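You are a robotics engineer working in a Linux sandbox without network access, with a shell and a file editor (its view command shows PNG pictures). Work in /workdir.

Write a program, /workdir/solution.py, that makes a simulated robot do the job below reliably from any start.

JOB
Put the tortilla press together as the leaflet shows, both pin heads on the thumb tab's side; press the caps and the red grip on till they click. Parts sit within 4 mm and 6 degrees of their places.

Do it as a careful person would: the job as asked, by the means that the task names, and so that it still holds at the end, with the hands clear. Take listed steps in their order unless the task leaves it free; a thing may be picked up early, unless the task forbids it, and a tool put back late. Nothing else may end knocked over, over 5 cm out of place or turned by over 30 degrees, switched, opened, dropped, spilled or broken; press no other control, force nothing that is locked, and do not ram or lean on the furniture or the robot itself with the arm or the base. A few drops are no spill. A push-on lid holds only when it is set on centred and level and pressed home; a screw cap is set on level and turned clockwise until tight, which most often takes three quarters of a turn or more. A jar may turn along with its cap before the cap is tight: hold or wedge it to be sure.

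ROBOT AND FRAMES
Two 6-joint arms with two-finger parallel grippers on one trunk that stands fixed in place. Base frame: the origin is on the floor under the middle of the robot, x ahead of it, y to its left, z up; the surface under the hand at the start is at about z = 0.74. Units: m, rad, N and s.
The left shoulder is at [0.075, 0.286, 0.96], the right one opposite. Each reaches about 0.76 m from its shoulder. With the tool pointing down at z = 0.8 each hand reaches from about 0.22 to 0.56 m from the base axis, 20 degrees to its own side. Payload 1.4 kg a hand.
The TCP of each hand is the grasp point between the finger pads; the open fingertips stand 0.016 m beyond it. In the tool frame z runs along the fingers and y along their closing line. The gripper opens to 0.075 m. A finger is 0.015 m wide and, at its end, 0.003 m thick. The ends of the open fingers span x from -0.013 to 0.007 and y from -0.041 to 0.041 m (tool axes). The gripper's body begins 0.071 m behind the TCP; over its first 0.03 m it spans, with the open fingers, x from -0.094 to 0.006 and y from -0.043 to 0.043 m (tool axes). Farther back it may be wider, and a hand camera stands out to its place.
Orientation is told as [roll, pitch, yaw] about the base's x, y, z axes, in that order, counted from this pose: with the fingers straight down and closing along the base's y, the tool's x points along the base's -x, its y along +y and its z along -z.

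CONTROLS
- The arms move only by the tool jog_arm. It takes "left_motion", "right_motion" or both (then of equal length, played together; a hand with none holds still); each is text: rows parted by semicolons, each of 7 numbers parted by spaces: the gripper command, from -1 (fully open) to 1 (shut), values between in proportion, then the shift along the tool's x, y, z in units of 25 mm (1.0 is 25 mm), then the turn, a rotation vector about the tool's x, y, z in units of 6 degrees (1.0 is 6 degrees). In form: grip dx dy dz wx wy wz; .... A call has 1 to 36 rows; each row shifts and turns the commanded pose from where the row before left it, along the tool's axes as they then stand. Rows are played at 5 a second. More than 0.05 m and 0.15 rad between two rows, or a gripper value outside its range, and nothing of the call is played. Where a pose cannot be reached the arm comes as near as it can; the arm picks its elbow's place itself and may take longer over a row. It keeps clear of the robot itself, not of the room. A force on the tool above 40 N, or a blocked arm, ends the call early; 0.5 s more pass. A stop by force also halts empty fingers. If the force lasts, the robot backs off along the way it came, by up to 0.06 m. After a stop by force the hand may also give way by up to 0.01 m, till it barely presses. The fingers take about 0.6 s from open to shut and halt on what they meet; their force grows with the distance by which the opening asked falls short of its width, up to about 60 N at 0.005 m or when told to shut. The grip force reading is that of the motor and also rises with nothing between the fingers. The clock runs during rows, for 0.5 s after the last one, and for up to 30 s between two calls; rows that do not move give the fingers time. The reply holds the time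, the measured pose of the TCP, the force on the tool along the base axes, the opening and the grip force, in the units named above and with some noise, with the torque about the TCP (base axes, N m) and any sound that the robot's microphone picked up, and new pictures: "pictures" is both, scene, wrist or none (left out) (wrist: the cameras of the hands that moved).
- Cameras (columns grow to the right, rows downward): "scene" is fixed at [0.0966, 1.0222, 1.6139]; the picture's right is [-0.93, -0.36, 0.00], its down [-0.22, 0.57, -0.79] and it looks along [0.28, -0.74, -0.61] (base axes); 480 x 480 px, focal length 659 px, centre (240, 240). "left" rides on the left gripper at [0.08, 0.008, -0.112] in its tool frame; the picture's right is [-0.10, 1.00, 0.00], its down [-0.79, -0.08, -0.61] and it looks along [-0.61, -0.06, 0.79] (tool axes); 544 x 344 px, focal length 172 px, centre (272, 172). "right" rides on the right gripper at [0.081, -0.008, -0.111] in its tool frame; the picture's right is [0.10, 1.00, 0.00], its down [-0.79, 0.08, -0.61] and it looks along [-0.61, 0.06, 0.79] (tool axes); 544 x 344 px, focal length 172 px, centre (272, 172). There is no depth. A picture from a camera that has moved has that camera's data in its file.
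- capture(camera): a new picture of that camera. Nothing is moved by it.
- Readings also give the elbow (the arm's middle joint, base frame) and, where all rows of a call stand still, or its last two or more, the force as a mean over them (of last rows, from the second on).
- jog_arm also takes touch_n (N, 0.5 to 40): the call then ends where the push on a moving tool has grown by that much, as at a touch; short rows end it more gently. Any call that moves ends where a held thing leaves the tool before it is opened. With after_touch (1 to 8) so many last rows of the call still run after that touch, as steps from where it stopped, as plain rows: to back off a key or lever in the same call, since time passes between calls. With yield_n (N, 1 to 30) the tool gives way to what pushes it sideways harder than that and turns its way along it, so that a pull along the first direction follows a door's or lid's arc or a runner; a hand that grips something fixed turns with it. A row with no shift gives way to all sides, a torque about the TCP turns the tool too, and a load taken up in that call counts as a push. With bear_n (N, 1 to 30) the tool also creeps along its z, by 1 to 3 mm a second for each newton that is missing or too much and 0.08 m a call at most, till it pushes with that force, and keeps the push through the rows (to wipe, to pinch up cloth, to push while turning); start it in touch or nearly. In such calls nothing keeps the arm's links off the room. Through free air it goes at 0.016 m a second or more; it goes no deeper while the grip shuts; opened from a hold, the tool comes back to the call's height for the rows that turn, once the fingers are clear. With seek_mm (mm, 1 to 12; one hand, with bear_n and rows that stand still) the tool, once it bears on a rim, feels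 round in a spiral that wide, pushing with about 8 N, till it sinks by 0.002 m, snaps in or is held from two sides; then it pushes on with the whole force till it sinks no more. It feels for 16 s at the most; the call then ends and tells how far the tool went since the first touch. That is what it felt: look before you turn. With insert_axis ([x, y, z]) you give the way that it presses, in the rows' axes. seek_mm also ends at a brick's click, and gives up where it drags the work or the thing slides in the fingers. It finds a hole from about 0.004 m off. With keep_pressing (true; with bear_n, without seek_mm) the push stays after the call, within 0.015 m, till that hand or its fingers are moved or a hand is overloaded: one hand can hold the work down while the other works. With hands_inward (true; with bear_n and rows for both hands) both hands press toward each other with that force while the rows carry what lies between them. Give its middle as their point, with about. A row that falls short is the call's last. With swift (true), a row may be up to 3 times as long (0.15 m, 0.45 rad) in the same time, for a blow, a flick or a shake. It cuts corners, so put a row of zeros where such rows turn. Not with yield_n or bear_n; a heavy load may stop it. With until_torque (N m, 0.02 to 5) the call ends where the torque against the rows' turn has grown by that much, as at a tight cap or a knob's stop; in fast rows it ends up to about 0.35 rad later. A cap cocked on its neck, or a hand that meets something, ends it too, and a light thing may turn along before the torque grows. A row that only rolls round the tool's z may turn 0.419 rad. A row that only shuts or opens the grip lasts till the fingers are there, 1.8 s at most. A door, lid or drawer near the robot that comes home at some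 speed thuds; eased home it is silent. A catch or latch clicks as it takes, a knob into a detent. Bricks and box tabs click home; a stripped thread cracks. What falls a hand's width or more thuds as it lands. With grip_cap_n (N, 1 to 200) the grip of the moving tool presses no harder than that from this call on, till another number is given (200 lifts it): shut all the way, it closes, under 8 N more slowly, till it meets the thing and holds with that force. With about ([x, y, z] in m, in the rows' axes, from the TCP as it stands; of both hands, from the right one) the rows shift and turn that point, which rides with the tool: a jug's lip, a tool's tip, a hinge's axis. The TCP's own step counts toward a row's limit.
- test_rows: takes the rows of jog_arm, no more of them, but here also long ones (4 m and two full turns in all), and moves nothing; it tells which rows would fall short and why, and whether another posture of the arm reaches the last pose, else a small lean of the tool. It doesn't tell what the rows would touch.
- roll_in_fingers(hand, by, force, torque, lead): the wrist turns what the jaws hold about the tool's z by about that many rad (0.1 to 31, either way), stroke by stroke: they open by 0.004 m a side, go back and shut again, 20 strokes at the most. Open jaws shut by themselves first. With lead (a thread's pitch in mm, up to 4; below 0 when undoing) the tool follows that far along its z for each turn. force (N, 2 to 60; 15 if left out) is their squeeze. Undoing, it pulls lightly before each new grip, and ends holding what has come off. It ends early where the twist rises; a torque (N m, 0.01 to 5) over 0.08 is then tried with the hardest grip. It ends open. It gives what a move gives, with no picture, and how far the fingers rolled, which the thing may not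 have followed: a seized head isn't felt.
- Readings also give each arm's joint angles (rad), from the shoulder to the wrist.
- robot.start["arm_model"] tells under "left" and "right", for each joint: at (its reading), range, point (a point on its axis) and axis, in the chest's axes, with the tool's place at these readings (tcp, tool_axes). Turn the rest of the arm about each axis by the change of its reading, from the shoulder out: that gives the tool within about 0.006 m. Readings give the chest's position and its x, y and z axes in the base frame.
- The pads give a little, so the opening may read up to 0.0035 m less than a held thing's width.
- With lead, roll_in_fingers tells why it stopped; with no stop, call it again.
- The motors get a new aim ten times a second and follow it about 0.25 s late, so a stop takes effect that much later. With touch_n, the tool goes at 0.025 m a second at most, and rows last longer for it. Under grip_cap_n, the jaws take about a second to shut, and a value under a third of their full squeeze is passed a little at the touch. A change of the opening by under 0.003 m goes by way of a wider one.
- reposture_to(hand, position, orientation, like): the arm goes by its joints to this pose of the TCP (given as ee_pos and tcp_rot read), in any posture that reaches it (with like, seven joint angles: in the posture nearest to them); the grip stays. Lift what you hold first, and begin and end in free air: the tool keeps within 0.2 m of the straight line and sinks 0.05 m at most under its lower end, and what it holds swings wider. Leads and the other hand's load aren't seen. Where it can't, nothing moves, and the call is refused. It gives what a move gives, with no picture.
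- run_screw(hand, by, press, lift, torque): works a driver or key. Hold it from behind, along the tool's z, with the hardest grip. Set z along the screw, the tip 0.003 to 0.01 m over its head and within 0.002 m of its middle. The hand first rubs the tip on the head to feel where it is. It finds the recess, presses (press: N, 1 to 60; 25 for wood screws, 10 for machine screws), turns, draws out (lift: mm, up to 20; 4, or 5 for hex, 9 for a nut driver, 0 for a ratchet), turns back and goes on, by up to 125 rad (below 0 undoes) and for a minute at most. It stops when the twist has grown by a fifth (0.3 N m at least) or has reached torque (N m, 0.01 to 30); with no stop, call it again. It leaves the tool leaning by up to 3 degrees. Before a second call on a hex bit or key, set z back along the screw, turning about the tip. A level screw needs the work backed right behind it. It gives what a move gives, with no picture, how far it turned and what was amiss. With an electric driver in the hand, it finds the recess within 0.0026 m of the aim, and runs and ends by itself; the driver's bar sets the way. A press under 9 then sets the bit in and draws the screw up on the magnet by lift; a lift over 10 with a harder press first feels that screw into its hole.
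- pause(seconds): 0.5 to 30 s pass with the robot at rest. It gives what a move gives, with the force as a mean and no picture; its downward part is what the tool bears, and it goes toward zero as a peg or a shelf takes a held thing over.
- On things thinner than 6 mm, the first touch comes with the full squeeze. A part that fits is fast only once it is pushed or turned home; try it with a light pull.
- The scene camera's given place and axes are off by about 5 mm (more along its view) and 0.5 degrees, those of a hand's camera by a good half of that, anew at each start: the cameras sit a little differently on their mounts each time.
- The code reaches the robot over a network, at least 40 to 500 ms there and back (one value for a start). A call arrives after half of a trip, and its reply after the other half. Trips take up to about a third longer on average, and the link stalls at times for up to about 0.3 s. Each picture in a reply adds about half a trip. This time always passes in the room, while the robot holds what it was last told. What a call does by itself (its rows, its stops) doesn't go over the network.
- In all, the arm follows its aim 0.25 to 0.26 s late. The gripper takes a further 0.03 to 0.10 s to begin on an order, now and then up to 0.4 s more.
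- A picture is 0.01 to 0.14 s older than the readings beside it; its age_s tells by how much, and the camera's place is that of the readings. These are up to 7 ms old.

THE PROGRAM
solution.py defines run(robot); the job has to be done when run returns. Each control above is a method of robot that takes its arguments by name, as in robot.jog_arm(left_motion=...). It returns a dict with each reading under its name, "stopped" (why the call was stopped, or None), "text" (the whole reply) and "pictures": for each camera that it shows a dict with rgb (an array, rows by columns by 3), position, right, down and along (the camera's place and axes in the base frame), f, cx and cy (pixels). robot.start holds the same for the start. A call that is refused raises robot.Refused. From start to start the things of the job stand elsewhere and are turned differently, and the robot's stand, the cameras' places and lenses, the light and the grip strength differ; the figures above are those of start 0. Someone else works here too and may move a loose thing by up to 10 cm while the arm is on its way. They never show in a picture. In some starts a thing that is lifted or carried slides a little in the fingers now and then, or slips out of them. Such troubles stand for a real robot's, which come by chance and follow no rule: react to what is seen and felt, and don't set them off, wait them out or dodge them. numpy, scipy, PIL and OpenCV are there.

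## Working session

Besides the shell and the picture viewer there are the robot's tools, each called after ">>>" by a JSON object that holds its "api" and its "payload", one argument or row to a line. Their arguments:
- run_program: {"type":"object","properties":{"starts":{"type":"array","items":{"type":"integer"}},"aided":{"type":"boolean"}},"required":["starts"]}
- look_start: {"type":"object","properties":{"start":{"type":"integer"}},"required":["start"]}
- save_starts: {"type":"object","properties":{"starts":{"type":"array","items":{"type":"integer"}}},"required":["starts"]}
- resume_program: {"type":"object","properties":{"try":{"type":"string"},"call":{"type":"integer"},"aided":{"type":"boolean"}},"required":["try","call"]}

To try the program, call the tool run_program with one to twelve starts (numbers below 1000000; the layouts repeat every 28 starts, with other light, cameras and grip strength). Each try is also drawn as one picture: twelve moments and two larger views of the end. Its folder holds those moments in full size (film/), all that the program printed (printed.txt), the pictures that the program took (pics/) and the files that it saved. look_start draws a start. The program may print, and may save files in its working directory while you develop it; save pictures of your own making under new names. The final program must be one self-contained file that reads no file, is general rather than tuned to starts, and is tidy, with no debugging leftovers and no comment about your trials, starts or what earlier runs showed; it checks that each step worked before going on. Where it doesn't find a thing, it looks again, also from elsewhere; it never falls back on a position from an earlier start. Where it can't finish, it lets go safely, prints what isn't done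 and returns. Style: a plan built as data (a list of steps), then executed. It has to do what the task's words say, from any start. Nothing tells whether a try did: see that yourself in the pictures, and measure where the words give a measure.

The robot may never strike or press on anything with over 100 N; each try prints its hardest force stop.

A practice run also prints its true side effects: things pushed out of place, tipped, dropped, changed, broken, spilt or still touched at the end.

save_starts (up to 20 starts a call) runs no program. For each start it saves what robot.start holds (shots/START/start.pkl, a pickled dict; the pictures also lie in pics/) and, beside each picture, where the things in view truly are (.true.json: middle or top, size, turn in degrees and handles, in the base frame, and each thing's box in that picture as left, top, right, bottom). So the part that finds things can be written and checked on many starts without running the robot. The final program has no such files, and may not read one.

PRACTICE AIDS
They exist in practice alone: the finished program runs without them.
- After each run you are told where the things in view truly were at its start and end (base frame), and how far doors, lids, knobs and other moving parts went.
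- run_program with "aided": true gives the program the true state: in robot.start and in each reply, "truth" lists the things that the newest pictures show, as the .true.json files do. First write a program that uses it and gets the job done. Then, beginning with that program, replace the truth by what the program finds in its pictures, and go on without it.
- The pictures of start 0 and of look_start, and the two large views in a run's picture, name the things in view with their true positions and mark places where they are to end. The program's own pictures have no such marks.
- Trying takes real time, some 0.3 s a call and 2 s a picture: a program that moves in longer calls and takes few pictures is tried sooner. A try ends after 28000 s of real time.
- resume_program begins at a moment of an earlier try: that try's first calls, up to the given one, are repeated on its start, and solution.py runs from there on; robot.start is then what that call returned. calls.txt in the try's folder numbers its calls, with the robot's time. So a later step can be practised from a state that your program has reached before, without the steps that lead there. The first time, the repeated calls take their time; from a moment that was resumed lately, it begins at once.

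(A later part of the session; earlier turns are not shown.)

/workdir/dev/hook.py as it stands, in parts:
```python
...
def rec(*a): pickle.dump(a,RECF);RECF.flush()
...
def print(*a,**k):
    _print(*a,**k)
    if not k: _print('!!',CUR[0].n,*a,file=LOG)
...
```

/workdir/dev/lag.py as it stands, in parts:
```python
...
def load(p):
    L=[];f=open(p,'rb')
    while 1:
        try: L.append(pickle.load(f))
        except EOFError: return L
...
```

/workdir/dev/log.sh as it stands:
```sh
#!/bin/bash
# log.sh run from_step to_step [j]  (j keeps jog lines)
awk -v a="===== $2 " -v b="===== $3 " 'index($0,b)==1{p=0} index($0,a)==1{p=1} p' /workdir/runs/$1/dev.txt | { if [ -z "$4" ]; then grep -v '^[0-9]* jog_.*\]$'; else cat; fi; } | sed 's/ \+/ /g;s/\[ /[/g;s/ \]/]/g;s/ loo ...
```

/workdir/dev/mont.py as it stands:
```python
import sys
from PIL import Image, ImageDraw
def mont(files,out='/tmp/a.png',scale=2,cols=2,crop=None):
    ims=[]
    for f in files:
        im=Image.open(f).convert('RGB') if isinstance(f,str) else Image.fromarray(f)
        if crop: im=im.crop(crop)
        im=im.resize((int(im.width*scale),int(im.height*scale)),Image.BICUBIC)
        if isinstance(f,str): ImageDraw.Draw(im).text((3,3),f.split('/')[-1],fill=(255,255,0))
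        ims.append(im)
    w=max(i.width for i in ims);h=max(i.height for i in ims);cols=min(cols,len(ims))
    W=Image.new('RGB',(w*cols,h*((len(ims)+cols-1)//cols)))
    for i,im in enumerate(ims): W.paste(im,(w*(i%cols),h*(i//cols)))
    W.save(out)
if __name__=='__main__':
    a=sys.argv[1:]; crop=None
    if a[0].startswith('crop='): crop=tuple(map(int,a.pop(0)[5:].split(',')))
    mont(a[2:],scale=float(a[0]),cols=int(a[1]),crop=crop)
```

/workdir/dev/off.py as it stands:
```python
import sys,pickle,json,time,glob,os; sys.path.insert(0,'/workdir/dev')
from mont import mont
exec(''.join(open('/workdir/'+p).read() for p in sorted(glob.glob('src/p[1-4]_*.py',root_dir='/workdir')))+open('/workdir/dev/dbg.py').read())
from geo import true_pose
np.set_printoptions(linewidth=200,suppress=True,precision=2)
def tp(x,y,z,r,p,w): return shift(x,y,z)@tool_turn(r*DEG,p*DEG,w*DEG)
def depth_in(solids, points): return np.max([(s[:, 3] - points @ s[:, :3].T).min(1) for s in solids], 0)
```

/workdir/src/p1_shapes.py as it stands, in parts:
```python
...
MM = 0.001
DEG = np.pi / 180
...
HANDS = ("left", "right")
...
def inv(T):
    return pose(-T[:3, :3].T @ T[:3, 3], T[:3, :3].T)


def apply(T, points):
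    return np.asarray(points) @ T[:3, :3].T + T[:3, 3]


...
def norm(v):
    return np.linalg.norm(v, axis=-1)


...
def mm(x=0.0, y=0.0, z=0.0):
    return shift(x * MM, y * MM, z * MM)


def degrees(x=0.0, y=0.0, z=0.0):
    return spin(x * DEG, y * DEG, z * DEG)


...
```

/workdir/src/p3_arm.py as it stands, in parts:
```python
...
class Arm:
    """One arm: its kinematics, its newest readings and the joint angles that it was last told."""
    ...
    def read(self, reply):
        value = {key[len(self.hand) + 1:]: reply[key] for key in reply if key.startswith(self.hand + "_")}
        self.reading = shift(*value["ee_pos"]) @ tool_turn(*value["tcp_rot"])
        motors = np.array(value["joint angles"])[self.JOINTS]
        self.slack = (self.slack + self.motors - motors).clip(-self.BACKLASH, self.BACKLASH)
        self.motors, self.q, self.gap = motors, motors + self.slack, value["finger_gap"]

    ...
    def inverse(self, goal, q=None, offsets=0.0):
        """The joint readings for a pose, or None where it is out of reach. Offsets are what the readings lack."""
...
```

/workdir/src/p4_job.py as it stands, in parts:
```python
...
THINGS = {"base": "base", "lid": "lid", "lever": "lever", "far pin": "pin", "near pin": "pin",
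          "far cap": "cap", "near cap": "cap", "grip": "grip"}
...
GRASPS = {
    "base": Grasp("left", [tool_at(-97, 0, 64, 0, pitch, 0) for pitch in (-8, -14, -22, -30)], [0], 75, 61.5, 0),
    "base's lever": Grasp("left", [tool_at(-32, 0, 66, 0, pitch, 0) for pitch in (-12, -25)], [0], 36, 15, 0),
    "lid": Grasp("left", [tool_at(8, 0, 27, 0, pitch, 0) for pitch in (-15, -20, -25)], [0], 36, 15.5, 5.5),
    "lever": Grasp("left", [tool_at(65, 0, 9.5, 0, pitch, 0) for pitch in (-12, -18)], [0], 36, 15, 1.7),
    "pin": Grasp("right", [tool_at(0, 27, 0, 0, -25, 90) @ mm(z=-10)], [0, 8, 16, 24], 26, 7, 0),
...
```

>>> {"api": "run_program", "payload": {
  "starts": [2809,2801,2802,2804,2805,2806,2808,2811,2825,2827,2812,2813]
}}

```text
start 2809: the program ran to its end; ended at 1236 s after 702 calls; force stops 0; side effects: none; picture: runs/046_start2809/film.png
truly, at the start (base frame, m): press base middle [0.525, 0.09, 0.775], turned -88.0 degrees; press lid middle [0.551, 0.382, 0.769], turned -96.0 degrees; press lever middle [0.528, 0.262, 0.767], turned -96.0 degrees; brass pin middle [0.45, -0.159, 0.757], turned -180.0 degrees; brass pin middle [0.505, -0.159, 0.757], turned -180.0 degrees; lever grip middle [0.612, -0.155, 0.759], turned -180.0 degrees; pin cap middle [0.559, -0.112, 0.757], turned 180.0 degrees; pin cap middle [0.559, -0.172, 0.757], turned 180.0 degrees; lid board middle [0.538, 0.346, 0.748], turned -96.0 degrees; pin board middle [0.525, -0.155, 0.746], turned -90.0 degrees
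truly, at the end (base frame, m): press base middle [0.334, 0.049, 0.775], turned -87.0 degrees; press lid middle [0.349, 0.047, 0.773], turned -86.0 degrees; press lever middle [0.328, 0.049, 0.797], turned -86.0 degrees; brass pin middle [0.432, 0.054, 0.77], turned -177.0 degrees; brass pin middle [0.237, 0.043, 0.796], turned -177.0 degrees; lever grip middle [0.412, 0.055, 0.795], turned -86.0 degrees; pin cap middle [0.235, 0.084, 0.796], turned 3.0 degrees; pin cap middle [0.429, 0.095, 0.77], turned -177.0 degrees; lid board middle [0.538, 0.346, 0.748], turned -96.0 degrees; pin board middle [0.529, -0.153, 0.746], turned -90.0 degrees
0:7/29s 1:24/76s 2:67/215s 3:116/439s 4:119/728s 5:52/840s 6:94/1010s 7:128/1272s 8:88/1446s 9:7/1455s The press is put together.

start 2801: the program ran to its end; ended at 1188 s after 657 calls; force stops 0; side effects: none; picture: runs/046_start2801/film.png
truly, at the start (base frame, m): press base middle [0.503, 0.013, 0.775], turned -85.0 degrees; press lid middle [0.54, 0.321, 0.769], turned -87.0 degrees; press lever middle [0.536, 0.198, 0.767], turned -87.0 degrees; brass pin middle [0.45, -0.209, 0.757], turned -180.0 degrees; brass pin middle [0.505, -0.209, 0.757], turned -180.0 degrees; lever grip middle [0.612, -0.205, 0.759], turned -180.0 degrees; pin cap middle [0.559, -0.162, 0.757], turned 180.0 degrees; pin cap middle [0.559, -0.222, 0.757], turned 180.0 degrees; lid board middle [0.532, 0.283, 0.748], turned -87.0 degrees; pin board middle [0.525, -0.205, 0.746], turned -90.0 degrees
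truly, at the end (base frame, m): press base middle [0.353, -0.002, 0.775], turned -89.0 degrees; press lid middle [0.367, -0.004, 0.773], turned -89.0 degrees; press lever middle [0.347, -0.002, 0.797], turned -89.0 degrees; brass pin middle [0.45, -0.001, 0.77], turned -179.0 degrees; brass pin middle [0.256, -0.005, 0.796], turned -179.0 degrees; lever grip middle [0.431, 0.0, 0.795], turned -89.0 degrees; pin cap middle [0.255, 0.036, 0.796], turned -179.0 degrees; pin cap middle [0.449, 0.04, 0.77], turned 1.0 degrees; lid board middle [0.532, 0.283, 0.748], turned -87.0 degrees; pin board middle [0.525, -0.205, 0.746], turned -90.0 degrees
0:7/38s 1:24/85s 2:65/212s 3:109/406s 4:112/654s 5:46/752s 6:99/942s 7:118/1158s 8:70/1322s 9:7/1330s The press is put together.

start 2802: the program ran to its end; ended at 1227 s after 713 calls; force stops 0; side effects: none; picture: runs/046_start2802/film.png
truly, at the start (base frame, m): press base middle [0.509, 0.019, 0.775], turned -107.0 degrees; press lid middle [0.531, 0.329, 0.769], turned -89.0 degrees; press lever middle [0.523, 0.206, 0.767], turned -89.0 degrees; brass pin middle [0.45, -0.209, 0.757], turned -180.0 degrees; brass pin middle [0.505, -0.209, 0.757], turned -180.0 degrees; lever grip middle [0.612, -0.205, 0.759], turned -180.0 degrees; pin cap middle [0.559, -0.162, 0.757], turned 180.0 degrees; pin cap middle [0.559, -0.222, 0.757], turned 180.0 degrees; lid board middle [0.522, 0.291, 0.748], turned -89.0 degrees; pin board middle [0.525, -0.205, 0.746], turned -90.0 degrees
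truly, at the end (base frame, m): press base middle [0.36, -0.007, 0.775], turned -91.0 degrees; press lid middle [0.374, -0.009, 0.773], turned -91.0 degrees; press lever middle [0.353, -0.006, 0.797], turned -91.0 degrees; brass pin middle [0.456, -0.009, 0.77], turned -1.0 degrees; brass pin middle [0.262, -0.005, 0.796], turned 179.0 degrees; lever grip middle [0.437, -0.008, 0.795], turned -91.0 degrees; pin cap middle [0.457, 0.032, 0.77], turned 179.0 degrees; pin cap middle [0.263, 0.036, 0.796], turned 179.0 degrees; lid board middle [0.522, 0.291, 0.748], turned -89.0 degrees; pin board middle [0.525, -0.205, 0.746], turned -90.0 degrees
0:7/34s 1:28/88s 2:78/230s 3:106/415s 4:108/654s 5:59/776s 6:110/965s 7:116/1171s 8:94/1372s 9:7/1379s The press is put together.

start 2804: the program ran to its end; ended at 975 s after 710 calls; force stops 0; side effects: none; picture: runs/046_start2804/film.png
truly, at the start (base frame, m): press base middle [0.538, 0.056, 0.775], turned -78.0 degrees; press lid middle [0.549, 0.381, 0.769], turned -96.0 degrees; press lever middle [0.525, 0.261, 0.767], turned -96.0 degrees; brass pin middle [0.436, -0.165, 0.757], turned -178.0 degrees; brass pin middle [0.491, -0.163, 0.757], turned -178.0 degrees; lever grip middle [0.598, -0.155, 0.759], turned -178.0 degrees; pin cap middle [0.544, -0.114, 0.757], turned -178.0 degrees; pin cap middle [0.546, -0.174, 0.757], turned -178.0 degrees; lid board middle [0.535, 0.345, 0.748], turned -96.0 degrees
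truly, at the end (base frame, m): press base middle [0.38, 0.028, 0.775], turned -93.0 degrees; press lid middle [0.395, 0.024, 0.773], turned -93.0 degrees; press lever middle [0.374, 0.029, 0.797], turned -93.0 degrees; brass pin middle [0.477, 0.022, 0.77], turned 177.0 degrees; brass pin middle [0.283, 0.033, 0.796], turned 177.0 degrees; lever grip middle [0.458, 0.025, 0.795], turned -93.0 degrees; pin cap middle [0.285, 0.074, 0.796], turned 177.0 degrees; pin cap middle [0.479, 0.063, 0.77], turned 177.0 degrees; lid board middle [0.535, 0.345, 0.748], turned -96.0 degrees; pin board middle [0.514, -0.157, 0.746], turned -88.0 degrees
0:7/25s 1:29/71s 2:88/229s 3:111/408s 4:103/607s 5:52/695s 6:118/904s 7:108/1082s 8:87/1244s 9:7/1254s The press is put together.

start 2805: the program ran to its end; ended at 1060 s after 700 calls; force stops 0; side effects: none; picture: runs/046_start2805/film.png
truly, at the start (base frame, m): press base middle [0.496, 0.085, 0.775], turned -97.0 degrees; press lid middle [0.542, 0.392, 0.769], turned -89.0 degrees; press lever middle [0.535, 0.27, 0.767], turned -89.0 degrees; brass pin middle [0.45, -0.161, 0.757], turned -178.0 degrees; brass pin middle [0.505, -0.159, 0.757], turned -178.0 degrees; lever grip middle [0.612, -0.152, 0.759], turned -179.0 degrees; pin cap middle [0.558, -0.111, 0.757], turned -179.0 degrees; pin cap middle [0.56, -0.171, 0.757], turned -179.0 degrees; lid board middle [0.534, 0.355, 0.748], turned -89.0 degrees; pin board middle [0.525, -0.154, 0.746], turned -89.0 degrees
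truly, at the end (base frame, m): press base middle [0.35, 0.063, 0.775], turned -87.0 degrees; press lid middle [0.364, 0.06, 0.773], turned -87.0 degrees; press lever middle [0.344, 0.065, 0.797], turned -86.0 degrees; brass pin middle [0.447, 0.067, 0.77], turned -177.0 degrees; brass pin middle [0.253, 0.057, 0.796], turned -177.0 degrees; lever grip middle [0.428, 0.072, 0.795], turned -86.0 degrees; pin cap middle [0.251, 0.098, 0.796], turned -177.0 degrees; pin cap middle [0.445, 0.108, 0.77], turned -177.0 degrees; lid board middle [0.534, 0.355, 0.748], turned -89.0 degrees; pin board middle [0.525, -0.154, 0.746], turned -89.0 degrees
0:7/37s draw the base within reach: the base does not show where it was
1:19/112s 2:62/220s 3:113/400s 4:121/637s 5:53/731s 6:119/930s 7:117/1111s 8:74/1280s 9:7/1288s The press is put together.

start 2806: the program ran to its end; ended at 937 s after 744 calls; force stops 0; side effects: none; picture: runs/046_start2806/film.png
truly, at the start (base frame, m): press base middle [0.504, 0.044, 0.775], turned -89.0 degrees; press lid middle [0.519, 0.339, 0.769], turned -82.0 degrees; press lever middle [0.527, 0.217, 0.767], turned -82.0 degrees; brass pin middle [0.45, -0.209, 0.757], turned -180.0 degrees; brass pin middle [0.505, -0.209, 0.757], turned -180.0 degrees; lever grip middle [0.612, -0.205, 0.759], turned -180.0 degrees; pin cap middle [0.559, -0.162, 0.757], turned 180.0 degrees; pin cap middle [0.559, -0.222, 0.757], turned 180.0 degrees; lid board middle [0.515, 0.301, 0.748], turned -82.0 degrees; pin board middle [0.525, -0.205, 0.746], turned -90.0 degrees
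truly, at the end (base frame, m): press base middle [0.357, 0.009, 0.775], turned -87.0 degrees; press lid middle [0.371, 0.006, 0.773], turned -86.0 degrees; press lever middle [0.35, 0.009, 0.797], turned -87.0 degrees; brass pin middle [0.453, 0.014, 0.77], turned 3.0 degrees; brass pin middle [0.259, 0.003, 0.796], turned -177.0 degrees; lever grip middle [0.434, 0.014, 0.795], turned -87.0 degrees; pin cap middle [0.451, 0.055, 0.77], turned 3.0 degrees; pin cap middle [0.257, 0.044, 0.796], turned -177.0 degrees; lid board middle [0.515, 0.301, 0.748], turned -82.0 degrees; pin board middle [0.527, -0.205, 0.746], turned -90.0 degrees
0:7/28s 1:22/68s 2:95/215s 3:128/396s 4:117/604s 5:52/692s 6:124/891s 7:111/1063s 8:81/1196s 9:7/1206s The press is put together.

start 2808: the program ran to its end; ended at 1125 s after 775 calls; force stops 0; side effects: none; picture: runs/046_start2808/film.png
truly, at the start (base frame, m): press base middle [0.498, 0.05, 0.775], turned -95.0 degrees; press lid middle [0.529, 0.34, 0.769], turned -86.0 degrees; press lever middle [0.527, 0.217, 0.767], turned -86.0 degrees; brass pin middle [0.45, -0.209, 0.757], turned -180.0 degrees; brass pin middle [0.505, -0.209, 0.757], turned -180.0 degrees; lever grip middle [0.612, -0.205, 0.759], turned -180.0 degrees; pin cap middle [0.559, -0.162, 0.757], turned 180.0 degrees; pin cap middle [0.559, -0.222, 0.757], turned 180.0 degrees; lid board middle [0.522, 0.302, 0.748], turned -86.0 degrees; pin board middle [0.525, -0.205, 0.746], turned -90.0 degrees
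truly, at the end (base frame, m): press base middle [0.362, 0.019, 0.775], turned -87.0 degrees; press lid middle [0.377, 0.016, 0.773], turned -87.0 degrees; press lever middle [0.357, 0.019, 0.797], turned -87.0 degrees; brass pin middle [0.46, 0.021, 0.77], turned -178.0 degrees; brass pin middle [0.265, 0.014, 0.796], turned -177.0 degrees; lever grip middle [0.623, -0.209, 0.759], turned 178.0 degrees; pin cap middle [0.458, 0.062, 0.77], turned -178.0 degrees; pin cap middle [0.263, 0.055, 0.796], turned -177.0 degrees; lid board middle [0.522, 0.302, 0.748], turned -86.0 degrees; pin board middle [0.536, -0.207, 0.746], turned -91.0 degrees
0:7/38s 1:22/76s 2:69/190s 3:114/363s 4:127/596s 5:52/687s 6:130/898s 7:121/1089s press the red grip on: the fingers do not get round the grip
press the red grip on: the fingers do not get round the grip
press the red grip on: the fingers do not get round the grip
press the red grip on: the fingers do not get round the grip
press the red grip on: the fingers do not get round the grip
Not done: press the red grip on; take the hands clear

start 2811: the program ran to its end; ended at 108 s after 63 calls; force stops 0; side effects: none; picture: runs/046_start2811/film.png
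truly, at the start (base frame, m): press base middle [0.535, 0.124, 0.775], turned -99.0 degrees; press lid middle [0.536, 0.43, 0.769], turned -92.0 degrees; press lever middle [0.522, 0.308, 0.767], turned -92.0 degrees; brass pin middle [0.45, -0.109, 0.757], turned -180.0 degrees; brass pin middle [0.505, -0.109, 0.757], turned -180.0 degrees; lever grip middle [0.612, -0.105, 0.759], turned -180.0 degrees; pin cap middle [0.559, -0.062, 0.757], turned 180.0 degrees; pin cap middle [0.559, -0.122, 0.757], turned 180.0 degrees; pin board middle [0.525, -0.105, 0.746], turned -90.0 degrees; lid board middle [0.526, 0.393, 0.748], turned -92.0 degrees
truly, at the end (base frame, m): press base middle [0.362, 0.065, 0.775], turned -87.0 degrees; press lid middle [0.537, 0.429, 0.769], turned -92.0 degrees; press lever middle [0.522, 0.308, 0.767], turned -92.0 degrees; brass pin middle [0.45, -0.109, 0.757], turned -180.0 degrees; brass pin middle [0.505, -0.109, 0.757], turned -180.0 degrees; lever grip middle [0.612, -0.105, 0.759], turned -180.0 degrees; pin cap middle [0.559, -0.062, 0.757], turned 180.0 degrees; pin cap middle [0.559, -0.122, 0.757], turned 180.0 degrees; lid board middle [0.526, 0.393, 0.748], turned -92.0 degrees; pin board middle [0.525, -0.105, 0.746], turned -90.0 degrees
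0:7/41s 1:22/80s lay the lid into the low fork: the lid has slipped out of the left hand
lay the lid into the low fork: the left hand was held back on its way
lay the lid into the low fork: the lid is out of reach
lay the lid into the low fork: the lid is out of reach
lay the lid into the low fork: the lid is out of reach
Not done: lay the lid into the low fork; push the far pin through from the thumb tab's side; press the far cap on; lay the lever into the tall fork; push the near pin through from the thumb tab's side; press the near cap on; press the red grip on; take the hands clear

start 2825: the program ran to its end; ended at 979 s after 742 calls; force stops 0; side effects: none; picture: runs/046_start2825/film.png
truly, at the start (base frame, m): press base middle [0.515, -0.002, 0.775], turned -88.0 degrees; press lid middle [0.54, 0.324, 0.769], turned -89.0 degrees; press lever middle [0.531, 0.202, 0.767], turned -89.0 degrees; brass pin middle [0.45, -0.209, 0.757], turned -180.0 degrees; brass pin middle [0.505, -0.209, 0.757], turned -180.0 degrees; lever grip middle [0.612, -0.205, 0.759], turned -180.0 degrees; pin cap middle [0.559, -0.162, 0.757], turned 180.0 degrees; pin cap middle [0.559, -0.222, 0.757], turned 180.0 degrees; lid board middle [0.531, 0.287, 0.748], turned -89.0 degrees
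truly, at the end (base frame, m): press base middle [0.333, 0.01, 0.775], turned -94.0 degrees; press lid middle [0.347, 0.006, 0.773], turned -94.0 degrees; press lever middle [0.328, 0.011, 0.797], turned -94.0 degrees; brass pin middle [0.429, 0.003, 0.77], turned 176.0 degrees; brass pin middle [0.236, 0.016, 0.796], turned -3.0 degrees; lever grip middle [0.622, -0.226, 0.759], turned 175.0 degrees; pin cap middle [0.432, 0.043, 0.77], turned 176.0 degrees; pin cap middle [0.239, 0.057, 0.796], turned 177.0 degrees; lid board middle [0.531, 0.287, 0.748], turned -89.0 degrees; pin board middle [0.534, -0.22, 0.746], turned -93.0 degrees
0:7/31s 1:28/74s 2:72/187s 3:123/362s 4:108/552s 5:49/634s 6:100/796s 7:119/998s press the red grip on: the fingers do not get round the grip
press the red grip on: the fingers do not get round the grip
press the red grip on: the fingers do not get round the grip
press the red grip on: the fingers do not get round the grip
press the red grip on: the fingers do not get round the grip
Not done: press the red grip on; take the hands clear

start 2827: the program ran to its end; ended at 933 s after 692 calls; force stops 0; side effects: none; picture: runs/046_start2827/film.png
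truly, at the start (base frame, m): press base middle [0.524, 0.02, 0.775], turned -91.0 degrees; press lid middle [0.537, 0.33, 0.769], turned -84.0 degrees; press lever middle [0.539, 0.207, 0.767], turned -84.0 degrees; brass pin middle [0.45, -0.209, 0.757], turned -180.0 degrees; brass pin middle [0.505, -0.209, 0.757], turned -180.0 degrees; lever grip middle [0.612, -0.205, 0.759], turned -180.0 degrees; pin cap middle [0.559, -0.162, 0.757], turned 180.0 degrees; pin cap middle [0.559, -0.222, 0.757], turned 180.0 degrees; pin board middle [0.525, -0.205, 0.746], turned -90.0 degrees; lid board middle [0.531, 0.292, 0.748], turned -84.0 degrees
truly, at the end (base frame, m): press base middle [0.36, 0.011, 0.775], turned -87.0 degrees; press lid middle [0.374, 0.008, 0.773], turned -86.0 degrees; press lever middle [0.353, 0.011, 0.797], turned -86.0 degrees; brass pin middle [0.456, 0.016, 0.77], turned -177.0 degrees; brass pin middle [0.262, 0.004, 0.796], turned -177.0 degrees; lever grip middle [0.437, 0.016, 0.795], turned -86.0 degrees; pin cap middle [0.26, 0.045, 0.796], turned -177.0 degrees; pin cap middle [0.454, 0.057, 0.77], turned -177.0 degrees; lid board middle [0.531, 0.292, 0.748], turned -84.0 degrees; pin board middle [0.525, -0.205, 0.746], turned -90.0 degrees
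0:7/42s 1:26/87s 2:57/177s 3:119/352s 4:110/546s 5:66/650s 6:104/816s 7:120/1003s 8:76/1143s 9:7/1153s The press is put together.

start 2812: the program ran to its end; ended at 1315 s after 774 calls; force stops 0; side effects: none; picture: runs/046_start2812/film.png
truly, at the start (base frame, m): press base middle [0.522, -0.031, 0.775], turned -103.0 degrees; press lid middle [0.536, 0.276, 0.769], turned -91.0 degrees; press lever middle [0.525, 0.154, 0.767], turned -91.0 degrees; brass pin middle [0.45, -0.259, 0.757], turned -180.0 degrees; brass pin middle [0.505, -0.259, 0.757], turned -180.0 degrees; lever grip middle [0.612, -0.255, 0.759], turned -180.0 degrees; pin cap middle [0.559, -0.212, 0.757], turned 180.0 degrees; pin cap middle [0.559, -0.272, 0.757], turned 180.0 degrees; lid board middle [0.526, 0.239, 0.748], turned -91.0 degrees
truly, at the end (base frame, m): press base middle [0.36, -0.001, 0.775], turned -92.0 degrees; press lid middle [0.374, -0.005, 0.773], turned -91.0 degrees; press lever middle [0.354, -0.001, 0.797], turned -91.0 degrees; brass pin middle [0.457, -0.004, 0.77], turned -2.0 degrees; brass pin middle [0.263, 0.001, 0.796], turned 178.0 degrees; lever grip middle [0.437, -0.002, 0.795], turned -91.0 degrees; pin cap middle [0.264, 0.042, 0.796], turned 178.0 degrees; pin cap middle [0.458, 0.037, 0.77], turned 178.0 degrees; pin board middle [0.524, -0.255, 0.746], turned -90.0 degrees; lid board middle [0.526, 0.239, 0.748], turned -91.0 degrees
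0:7/29s 1:24/80s 2:72/229s 3:101/411s 4:115/684s 5:53/797s 6:107/995s 7:117/1211s press the red grip on: the grip sticks 56 mm before its place
8:53/1577s 9:7/1585s The press is put together.

start 2813: the program ran to its end; ended at 957 s after 721 calls; force stops 0; side effects: none; picture: runs/046_start2813/film.png
truly, at the start (base frame, m): press base middle [0.547, 0.084, 0.775], turned -88.0 degrees; press lid middle [0.537, 0.382, 0.769], turned -87.0 degrees; press lever middle [0.533, 0.259, 0.767], turned -87.0 degrees; brass pin middle [0.45, -0.159, 0.757], turned -180.0 degrees; brass pin middle [0.505, -0.159, 0.757], turned -180.0 degrees; lever grip middle [0.612, -0.155, 0.759], turned -180.0 degrees; pin cap middle [0.559, -0.112, 0.757], turned 180.0 degrees; pin cap middle [0.559, -0.172, 0.757], turned 180.0 degrees; lid board middle [0.53, 0.344, 0.748], turned -87.0 degrees; pin board middle [0.525, -0.155, 0.746], turned -90.0 degrees
truly, at the end (base frame, m): press base middle [0.343, 0.04, 0.775], turned -89.0 degrees; press lid middle [0.357, 0.038, 0.773], turned -89.0 degrees; press lever middle [0.337, 0.041, 0.797], turned -89.0 degrees; brass pin middle [0.439, 0.041, 0.77], turned -179.0 degrees; lever grip middle [0.42, 0.043, 0.795], turned -89.0 degrees; pin cap middle [0.245, 0.08, 0.796], turned -179.0 degrees; pin cap middle [0.439, 0.082, 0.77], turned -179.0 degrees; lid board middle [0.53, 0.344, 0.748], turned -87.0 degrees; pin board middle [0.525, -0.154, 0.746], turned -90.0 degrees
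0:7/39s 1:27/82s 2:73/194s 3:114/360s 4:104/547s 5:46/625s 6:159/881s 7:107/1038s 8:77/1171s 9:7/1181s The press is put together.
```

```bash
cd /workdir; dev/log.sh 046_start2811 2 3 j | head -80
```

```text
===== 2 lay the lid into the low fork
> grasp lid
30 jog_ l p[530.7 435.3 858.6] gap 74.9 F[0.4, 0.7, 2.4]
31 jog_ l p[531.5 435.3 858.3] gap 35.8 F[-1.4, -0.2, 0.4]
 32 l4.7/0.9 lid 0.81 [513.7 434.2 755.7] [0 0.1 -2.2] x1
> steer left 3.5
33 jog_ l p[534.7 433 809.9] gap 35.8 F[0.4, -0.2, 1.4]
 34 l1.7/0.2 lid 0.73 [513.6 434.4 755.9] [0 0.2 -2.2] x2
 trim 1 calls 3.9 -> 1.5 [4.2, 1.8, 0.4]
 36 l0.9/0.1 lid 0.71 [513.5 434.6 756] [0.1 0.2 -2.2] x1
< steer 2.6
> steer left 1.7
37 jog_ l p[528.7 436 783.9] gap 35.8 F[0.7, 0.0, 4.6]
 38 l0.8/0.3 lid 0.70 [513.4 434.7 756] [0.1 0.2 -2.2] x1
 trim 2 calls 3.4 -> 1.1 [-4.8, -2.3, 2.0]
 41 l0.4/0.3 lid 0.69 [513.4 434.9 756.1] [0.2 0.2 -2.1] x1
< steer 1.3
42 jog_ l p[531.6 439 786.3] gap 15.8 F[-4.6, -2.1, 3.9]
43 jog_ l p[531.9 438.5 787.3] gap 15.8 F[-1.8, -0.6, 1.0]
44 jog_ l p[532.5 438.6 788.9] gap 15.8 F[-0.2, -0.1, -4.7]
45 jog_ l p[546.4 441.9 871.7] gap 0.1 F[-1.1, 0.2, -2.0]
!! 45 lay the lid into the low fork: the lid has slipped out of the left hand
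> recover
46 jog_ l p[545.5 441.7 870.9] gap 0.1 F[0.6, -0.5, -0.6] stopped in row 2 (left hand): the held thing left the tool; the commanded pose is now the measured one
!! 46 lay the lid into the low fork: the left hand was held back on its way
> recover
> withdraw left
47 jog_ l p[544 441.1 877.7] gap 0.1 F[-0.7, -0.7, -2.5]
48 repo l p[543.2 441.3 876.4] gap 0.1 F[-0.7, 0.6, -0.1]
49 jog_ l p[543.2 441.3 876.3] gap 0.1 F[-2.1, -0.8, 0.0]
> withdraw right
50 jog_ r p[303.4 -430 930.7] gap 75.2 F[1.0, -0.6, -0.1]
51 repo r p[303.7 -429.3 930.6] gap 75.2 F[-0.2, -0.6, 0.0]
52 jog_ r p[303.6 -429.5 930.6] gap 75.2 F[0.9, -0.1, -0.2]
===== 2 lay the lid into the low fork
53 jog_ l p[525.1 387.5 913] gap 0.1 F[-6.4, -1.4, -1.1]
> search lid
 54 l0.0/0.0 lid 0.20 [530.5 440.9 840.7] [1.6 -4.1 -2] x3
 54 find l0.3/0.0 lid True [510.6 433.7 756.3] [-0.3 -0.4 178.2] x8
> grasp lid
!! 54 lay the lid into the low fork: the lid is out of reach
> recover
> withdraw left
55 jog_ l p[524.9 387 913.1] gap 0.1 F[-6.3, -1.2, -1.5]
> withdraw right
56 jog_ r p[303.6 -429.5 930.6] gap 75.2 F[0.5, 0.6, -0.3]
===== 2 lay the lid into the low fork
> grasp lid
!! 56 lay the lid into the low fork: the lid is out of reach
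> recover
> withdraw left
57 jog_ l p[525 387 913.1] gap 0.1 F[-6.4, -1.3, -1.7]
> withdraw right
58 jog_ r p[303.6 -429.5 930.6] gap 75.2 F[-0.4, 0.4, -0.3]
===== 2 lay the lid into the low fork
> grasp lid
!! 58 lay the lid into the low fork: the lid is out of reach
!! 58 Not done: lay the lid into the low fork; push the far pin through from the thumb tab's side; press the far cap on; lay the lever into the tall fork; push the near pin through from the thumb tab's side; press the near cap on;
> recover
> withdraw left
59 jog_ l p[525.1 387 913.2] gap 0.1 F[-6.3, -0.5, -1.1]
> withdraw right
60 jog_ r p[303.6 -429.5 930.6] gap 75.2 F[0.2, 0.8, -0.2]
61 jog_ l p[311 436.9 935.3] gap 0.1 F[3.7, 0.3, 1.5]
62 repo l p[311.3 436.7 934.5] gap 0.1 F[0.6, 0.3, 2.0]
63 jog_ l p[311.2 436.7 934.4] gap 0.1 F[0.5, 0.7, 1.7]
```

```bash
cd /workdir && dev/log.sh 046_start2808 8 9 j | head -50; dev/log.sh 046_start2825 8 9 j | head -36
```

```text
===== 8 press the red grip on
643 jog_ l p[307.8 427.8 926.3] gap 35.4 F[-3.2, -2.6, -2.1]
644 repo l p[307.9 427.4 927.5] gap 35.4 F[4.0, 0.7, 0.2]
645 jog_ l p[308 427.4 927.9] gap 35.4 F[2.8, 1.5, 0.0]
> grasp grip
646 jog_ r p[612.8 -231.2 838.1] gap 4.6 F[0.9, 0.3, 2.4]
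647 jog_ r p[613.1 -231.4 836.3] gap 37.8 F[-2.3, 0.3, 1.7]
 648 r4.6/0.1 grip 0.86 [614.4 -234.2 758.8] [0.2 0 0.1] x1
> steer right 3.5
649 jog_ r p[613.4 -229.3 788.1] gap 37.8 F[-0.3, -0.4, 1.8]
 650 r1.8/0.4 grip 0.83 [614.6 -234.1 758.8] [0.2 0 0] x1
< steer 0.9
> steer right 1.7
651 jog_ r p[612.3 -227.6 770.1] gap 37.8 F[1.2, -0.6, 4.6]
 652 r1.3/0.2 grip 0.81 [614.6 -234.2 758.8] [0.1 0 0] x1
 trim 7 calls 4.5 -> 4.0 [-1.6, 0.2, 8.2]
 660 r2.2/0.1 grip 0.81 [614.6 -234.2 758.8] [0.1 0 0] x1
 trim 7 calls 4.8 -> 6.1 [-3.3, -0.4, 8.4]
 668 r0.6/0.2 grip 0.82 [614.6 -234.1 758.8] [0.1 0 0] x1
< steer 5.2
!! 668 press the red grip on: the fingers do not get round the grip
> recover
> withdraw left
669 jog_ l p[307.1 427.7 927.9] gap 35.4 F[2.1, 1.4, 0.7]
> withdraw right
670 jog_ r p[600.3 -235.2 846.8] gap 37.7 F[-1.0, 0.6, -1.9]
===== 8 press the red grip on
> grasp grip
671 jog_ r p[611.1 -229.6 838.4] gap 37.7 F[-1.8, -0.9, 1.8]
672 jog_ r p[611.1 -229.4 838] gap 37.7 F[-0.9, -0.9, 2.2]
 673 r0.9/0.2 grip 0.84 [614.3 -234.1 758.7] [0.1 0 -1.8] x1
> steer right 3.5
674 jog_ r p[616.4 -230.1 790.9] gap 37.7 F[0.5, -1.5, 2.5]
 675 r1.0/0.1 grip 0.82 [614.5 -233.9 758.7] [0.2 0 -1.7] x1
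 trim 1 calls 4.6 -> 2.2 [1.3, -0.2, -0.2]
 677 r0.9/0.1 grip 0.80 [614.5 -233.9 758.7] [0.2 0 -1.7] x1
< steer 1.6
> steer right 1.7
678 jog_ r p[614.9 -226.2 771.5] gap 37.7 F[-1.2, 0.2, 5.6]
 679 r0.8/0.1 grip 0.82 [614.5 -233.9 758.7] [0.1 0 -1.7] x1
 trim 7 calls 6.2 -> 6.7 [0.9, 0.9, 9.0]
 687 r2.9/0.2 grip 0.85 [614.5 -233.9 758.8] [0.1 0 -1.8] x1
 trim 7 calls 6.0 -> 6.1 [-2.4, 1.5, 9.1]
 695 r1.5/0.1 grip 0.84 [614.5 -233.9 758.8] [0.1 0 -1.8] x1
< steer 6.2
!! 695 press the red grip on: the fingers do not get round the grip
> recover
> withdraw left
696 jog_ l p[306.7 428 928.2] gap 35.4 F[1.2, 1.5, 0.1]
> withdraw right
===== 8 press the red grip on
607 jog_ l p[294.5 421.8 921.7] gap 35.1 F[-3.7, -2.5, -1.1]
608 repo l p[295 420.8 922.6] gap 35.1 F[1.7, 1.8, -0.8]
609 jog_ l p[295 420.9 923] gap 35.1 F[1.3, 1.8, -0.8]
> grasp grip
610 jog_ r p[605.4 -235.2 811.3] gap 4.3 F[1.0, 0.0, 2.7]
611 jog_ r p[606 -236.2 810.6] gap 38.5 F[1.2, 0.9, 1.5]
 612 r3.4/0.4 grip 0.90 [639 -228.9 758.9] [0 0 1.8] x1
> steer right 3.5
613 jog_ r p[611 -235.4 776.6] gap 38.5 F[0.1, 1.0, 2.3]
 614 r2.1/0.3 grip 0.92 [639.2 -228.8 758.9] [0 0 1.8] x1
< steer 2.3
> steer right 1.7
615 jog_ r p[613.3 -233.9 755.3] gap 38.5 F[0.0, -0.8, 2.5]
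 616 r0.9/0.2 grip 0.93 [639.2 -228.8 758.9] [0 0 1.8] x1
 trim 7 calls 4.9 -> 4.3 [-2.4, 0.3, 8.0]
 624 r1.7/0.2 grip 0.92 [639.2 -228.8 758.9] [0 0 1.8] x1
 trim 7 calls 4.7 -> 5.6 [-2.0, 1.7, 6.5]
 632 r1.7/0.1 grip 0.90 [639.2 -228.9 758.9] [0 0 1.8] x1
< steer 5.0
!! 632 press the red grip on: the fingers do not get round the grip
> recover
> withdraw left
633 jog_ l p[295 420.9 924] gap 35.1 F[0.2, 0.8, -0.3]
> withdraw right
634 jog_ r p[608.4 -247.2 831.4] gap 38.3 F[-0.8, -0.4, -2.5]
===== 8 press the red grip on
> grasp grip
635 jog_ r p[613.5 -237.5 823.8] gap 38.3 F[0.5, -0.2, 1.9]
636 jog_ r p[614.7 -237.5 823.9] gap 38.3 F[1.4, -0.4, 2.2]
 637 r1.4/0.5 grip 0.93 [637 -231.2 758.9] [0 0 0.8] x1
> steer right 3.5
638 jog_ r p[611.9 -240.1 776.8] gap 38.3 F[-0.2, 1.2, 1.8]
 639 r1.1/0.3 grip 0.91 [637.3 -231.2 758.9] [0.1 0 0.8] x1
< steer 2.1
> steer right 1.7
```

```bash
cd /workdir
cat dev/load.py; cat > /tmp/r.py <<'E'
import sys,pickle,glob
exec(''.join(open(p).read() for p in sorted(glob.glob('/workdir/src/p[1-5]_*.py'))))
start=pickle.load(open('/workdir/shots/0/start.pkl','rb'))
a=Arm(start,'right');a.low[2]=0.05
for x in (612,625):
 for y in (-105,-155,-205,-255):
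  T=mm(x,y-34.5,759)
  out=[]
  for L in (0,5,10,15,20,25,30):
    r=[]
    for z in (0,70):
        q=a.inverse(mm(z=z)@T@degrees(y=-L)@GRASPS['grip'].poses[0]);r.append('--' if q is None else '%2.0f'%(q[2]/DEG))
    out.append('%d:%s'%(L,'/'.join(r)))
  print(x,y,*out)
E
python3 /tmp/r.py; for r in runs/046_* runs/045_*; do echo -n "$r "; awk '/> grasp grip/{f=1} f&&/< steer/{n++; printf "%s ",$3} f&&/grip.*H\[/{print; exit}' $r/dev.txt | cut -c1-150; echo; done | grep -v '^$'
```

```text
exec(open('/workdir/dev/off.py').read())
from PIL import Image
def load_pic(run,name):
    j=json.load(open('/workdir/runs/%s/pics/%s.json'%(run,name)));j['rgb']=np.array(Image.open('/workdir/runs/%s/pics/%s.png'%(run,name)).convert('RGB'))
    return Picture(name.split('_')[1],j)
class Fake:
    def __init__(s,start): s.start=start
def load_job(run,k):
    d=pickle.load(open('/workdir/runs/%s/state_%s.pkl'%(run,k),'rb'));g=Job(Fake(d['start']));w=g.world
    for k,v in d['frames'].items(): w.frames[k].__dict__.update(v)
    w.x,w.P,w.mount=d['x'],d['P'],d['mount'];g.__dict__.update(d['job']);g.held={h:Hold(*x) for h,x in g.held.items()}
    for h in HANDS: g.arms[h].__dict__.update(d['arms'][h])
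    w.last_seen=d['seen'];w.usual=d['usual']
    for h in HANDS: g.moved(h)
    return g
def show(T): return '%s %s'%(np.round(T[:3,3]*1000,1),np.round(np.degrees(Rotation.from_matrix(T[:3,:3]).as_euler('xyz')),1))
612 -105 0:--/-- 5:--/-- 10:38/-- 15:55/47 20:66/61 25:76/71 30:84/80
612 -155 0:--/-- 5:--/-- 10:47/35 15:61/54 20:72/66 25:80/76 30:88/85
612 -205 0:--/-- 5:28/-- 10:50/40 15:64/57 20:74/69 25:83/79 30:90/87
612 -255 0:--/-- 5:27/-- 10:50/40 15:64/57 20:74/69 25:83/79 30:91/87
625 -105 0:--/-- 5:--/-- 10:--/-- 15:46/35 20:60/53 25:70/65 30:79/75
625 -155 0:--/-- 5:--/-- 10:34/-- 15:53/45 20:65/59 25:75/71 30:83/80
625 -205 0:--/-- 5:--/-- 10:40/22 15:56/48 20:68/62 25:78/73 30:86/82
625 -255 0:--/-- 5:--/-- 10:40/21 15:56/48 20:68/62 25:78/73 30:86/82
runs/046_start2801 1.8 1.2    594 look r0.0/0.0 grip 0.90 H[9.4 0.3 8.8] [159.1   0.  -89.9] x1
runs/046_start2802 0.8 1.8    630 look r0.0/0.0 grip 0.93 H[9.4 0.2 8.3] [159.8   0.  -90. ] x1
runs/046_start2804 1.5 1.9    635 look r0.0/0.0 grip 0.90 H[8.7 0.2 8.6] [160.    0.  -89.9] x1
runs/046_start2805 2.6 0.7    636 look r0.0/0.0 grip 0.90 H[9.7 0.2 8.5] [160.   0. -90.] x1
runs/046_start2806 1.2 1.6    674 look r0.0/0.0 grip 0.86 H[8.6 0.2 8.3] [159.1   0.  -89.9] x1
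runs/046_start2808 0.9 5.2 1.6 6.2 1.8 6.5 2.9 7.3 1.9 5.9 
runs/046_start2809 3.1 2.5    637 look r0.0/0.0 grip 0.91 H[8.9 0.3 8.3] [159.6   0.  -89.9] x1
runs/046_start2811 
runs/046_start2812 2.0 0.6    610 look r0.0/0.0 grip 0.92 H[9.  0.2 8.4] [159.6   0.  -89.9] x1
runs/046_start2813 3.5 1.6    657 look r0.0/0.0 grip 0.92 H[9.2 0.3 7.8] [159.8   0.  -89.9] x1
runs/046_start2825 2.3 5.0 2.1 5.1 2.9 5.0 1.6 5.7 1.8 5.0 
runs/046_start2827 1.5 1.1    623 look r0.0/0.0 grip 0.93 H[9.5 0.2 9. ] [159.6  -0.  -90. ] x1
runs/045_start2800 1.2 2.8    651 look r0.0/0.0 grip 0.90 H[9.9 0.3 8.1] [159.6   0.  -89.9] x1
runs/045_start2803 2.8 3.1    665 look r0.0/0.0 grip 0.95 H[9.1 0.1 8.6] [160.3  -0.  -90. ] x1
runs/045_start2809 
runs/045_start2817 0.8 3.4    703 look r0.0/0.0 grip 0.93 H[8.9 0.1 8.8] [160.5  -0.  -90. ] x1
runs/045_start2823 0.6 2.1    787 look r0.0/0.0 grip 0.90 H[9.8 0.3 8.4] [159.7   0.  -90. ] x1
runs/045_start2826 3.0 2.1    602 look r0.0/0.0 grip 0.93 H[9.5 0.2 8.7] [159.7   0.  -90. ] x1
```

```bash
cd /workdir && ls runs/046_start2808/ov | sed -n '/064[0-9]\|06[56][0-9]/p' | tr '\n' ' '; python3 dev/mont.py crop=250,150,850,688 1 3 runs/046_start2808/ov/0648_right.jpg runs/046_start2808/ov/0652_right.jpg runs/046_start2808/ov/0668_right.jpg runs/046_start2825/ov/0612_right.jpg runs/046_start2825/ov/0616_right.jpg runs/046_start2825/ov/0632_right.jpg
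```

```text
0641_left.jpg 0648_right.jpg 0650_right.jpg 0652_right.jpg 0660_right.jpg 0668_right.jpg 
```

View /tmp/a.png

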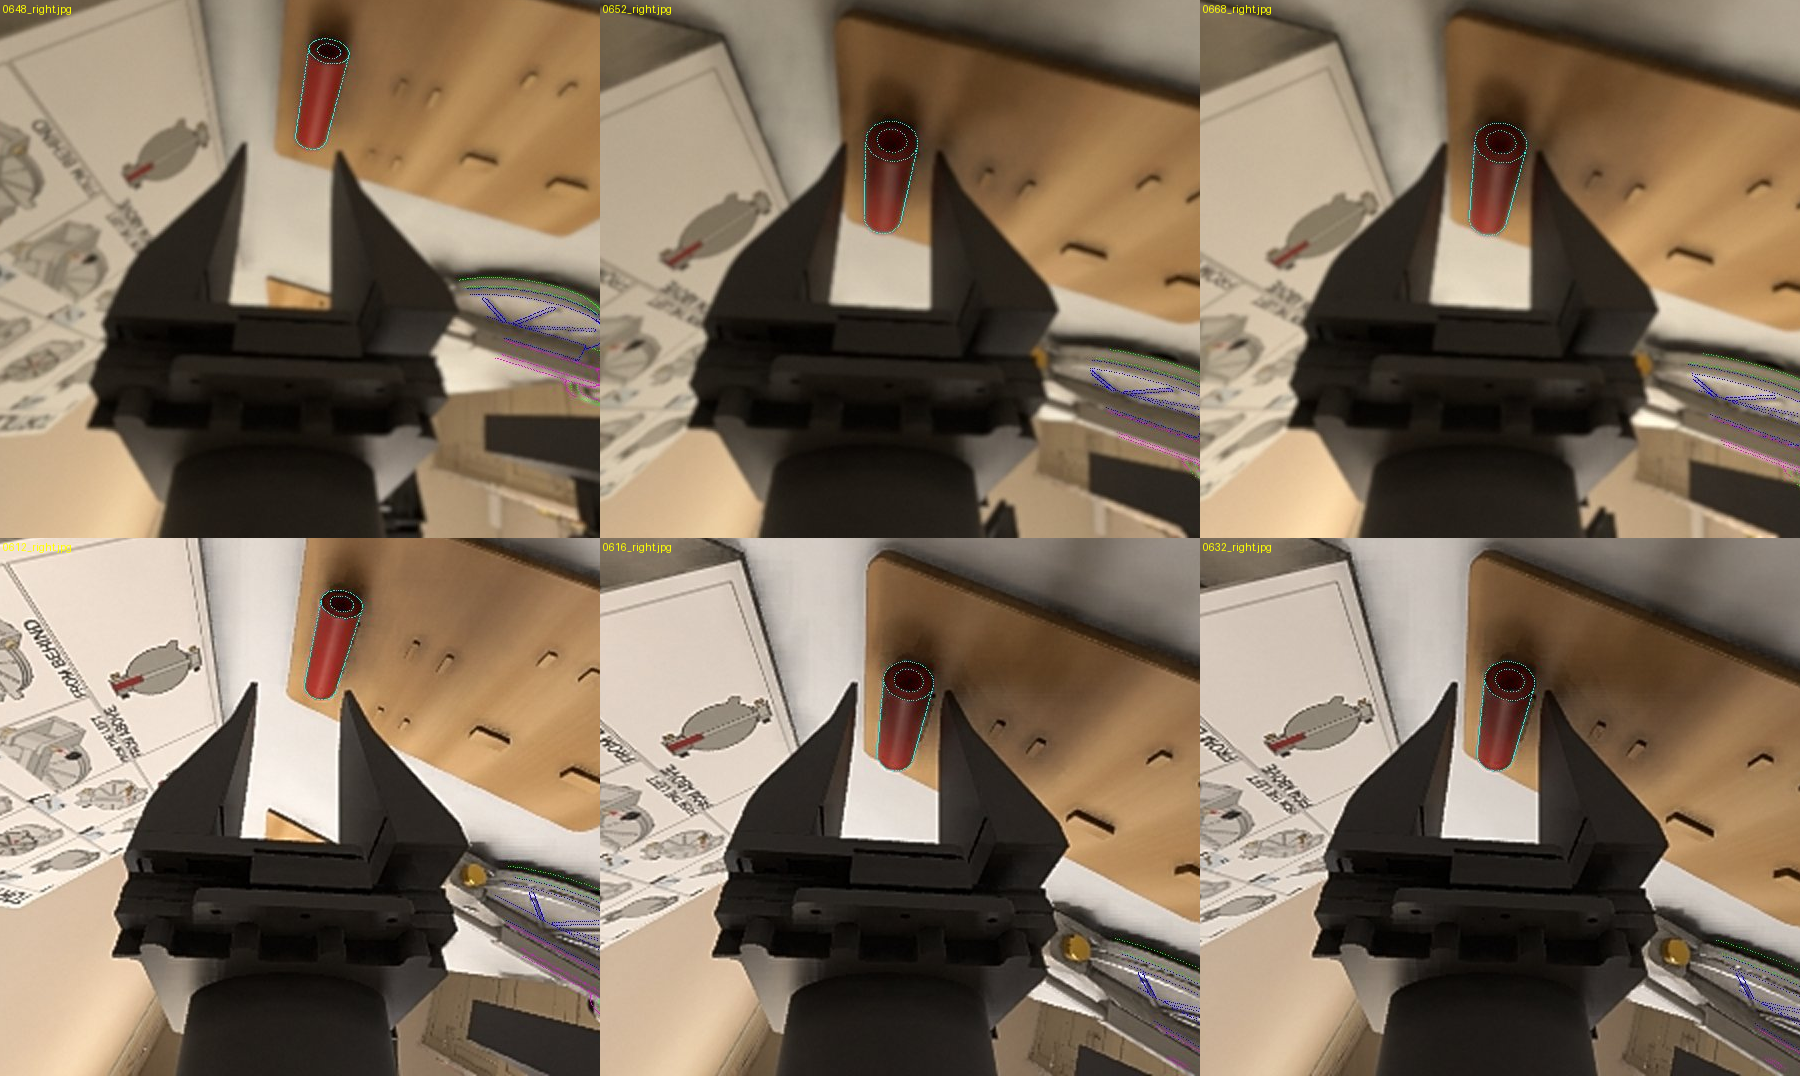

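```bash
cd /workdir && cat > dev/gripz.py <<'E'
import sys,pickle,glob,re
exec(''.join(open(p).read() for p in sorted(glob.glob('/workdir/src/p[1-5]_*.py'))))
np.set_printoptions(suppress=True,precision=1,linewidth=200)
def recs(run):
    f=open(run+'/rec.pkl','rb')
    while True:
        try: yield pickle.load(f)
        except EOFError: return
name=sys.argv[1]
for run in [r for a in sys.argv[2:] for r in sorted(glob.glob('/workdir/runs/%s*'%a))]:
    L=open(run+'/dev.txt').read().split('\n');calls=[];on=0;last=None
    for l in L:
        if l.startswith('> grasp '+name): on=1;k=0
        if on and ' look ' in l: last=int(l.split()[0])
        if on and l.startswith('< steer'):
            k+=1
            if k==2: calls.append((last,l.split()[2]));on=0
    R={r[1]:r[3] for r in recs(run) if r[0]=='look'}
    for c,m in calls[:2]:
        P=R[c];h=min(HANDS,key=lambda h:norm(P[h][:3,3]-P[name][:3,3]));A=inv(P[h])@P[name]
        lean=np.degrees(np.arcsin(P[h][2,1]))
        p=apply(A,[0,0.01,0])*1000
        print(run[-14:],c,m,h,'lean %.0f'%lean,'part point in tool',p,'tip corners over axis',np.array([(apply(P[h],np.array([x,s*(GRASPS[THINGS[name]].opening/2+3),16])*MM)[2]-P[name][2,3])*1000 for s in(-1,1) for x in(-8,7)]))
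E
python3 dev/gripz.py grip 045 046
```

```text
/045_start2800 647 2.8 right lean -15 part point in tool [ 1.6  2.1 13.1] tip corners over axis [ 6.9  2.  -4.7 -9.6]
/045_start2803 661 3.1 right lean -21 part point in tool [ 1.2  2.7 13.1] tip corners over axis [  9.1   4.2  -6.4 -11.2]
/045_start2817 699 3.4 right lean -21 part point in tool [ 1.6  2.6 13.6] tip corners over axis [  9.6   4.8  -5.8 -10.7]
/045_start2823 783 2.1 right lean -15 part point in tool [ 0.6  2.  12.5] tip corners over axis [  6.1   1.1  -5.6 -10.6]
/045_start2826 598 2.1 right lean -15 part point in tool [ 0.9  1.7 12.9] tip corners over axis [  6.4   1.4  -5.2 -10.1]
/046_start2801 590 1.2 right lean -15 part point in tool [ 0.5  0.7 12.9] tip corners over axis [  5.9   0.8  -5.4 -10.4]
/046_start2802 626 1.8 right lean -15 part point in tool [ 0.7  1.6 12.2] tip corners over axis [  5.8   0.7  -5.9 -10.9]
/046_start2804 631 1.9 right lean -15 part point in tool [ 1.2  1.  13.2] tip corners over axis [  6.6   1.6  -5.  -10. ]
/046_start2805 632 0.7 right lean -15 part point in tool [ 0.4  0.1 12.4] tip corners over axis [  5.2   0.2  -6.  -11. ]
/046_start2806 670 1.6 right lean -15 part point in tool [ 0.5  0.7 13.4] tip corners over axis [  6.3   1.3  -5.1 -10.1]
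/046_start2808 668 5.2 right lean -16 part point in tool [ 1.6  3.3 15.7] tip corners over axis [ 9.8  4.8 -2.1 -7.1]
/046_start2808 695 6.2 right lean -20 part point in tool [ 3.1  3.2 16.4] tip corners over axis [12.8  7.9 -2.6 -7.5]
/046_start2809 633 2.5 right lean -20 part point in tool [ 1.3  0.  14.2] tip corners over axis [  9.    4.1  -6.1 -11. ]
/046_start2812 606 0.6 right lean -15 part point in tool [ 0.2 -0.4 12.3] tip corners over axis [  4.9  -0.1  -6.4 -11.4]
/046_start2813 653 1.6 right lean -15 part point in tool [ 0.4 -1.4 12.6] tip corners over axis [  5.   -0.   -6.3 -11.3]
/046_start2825 632 5.0 right lean -26 part point in tool [ 1.8  3.1 15.7] tip corners over axis [ 13.6   8.9  -5.4 -10.1]
/046_start2825 657 5.1 right lean -26 part point in tool [ 2.6  3.6 14.8] tip corners over axis [ 13.3   8.6  -5.7 -10.4]
/046_start2827 619 1.1 right lean -15 part point in tool [-0.1 -0.3 13. ] tip corners over axis [  5.5   0.5  -5.9 -10.9]
```

```bash
cd /workdir && ls runs/046_start2808/pics | tail -8; python3 dev/mont.py crop=400,60,760,420 2 3 runs/046_start2801/ov/0594_right.jpg runs/046_start2827/ov/0623_right.jpg runs/046_start2808/ov/0695_right.jpg
```

```text
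809_right.json
809_right.png
811_right.json
811_right.png
820_right.json
820_right.png
828_right.json
828_right.png
```

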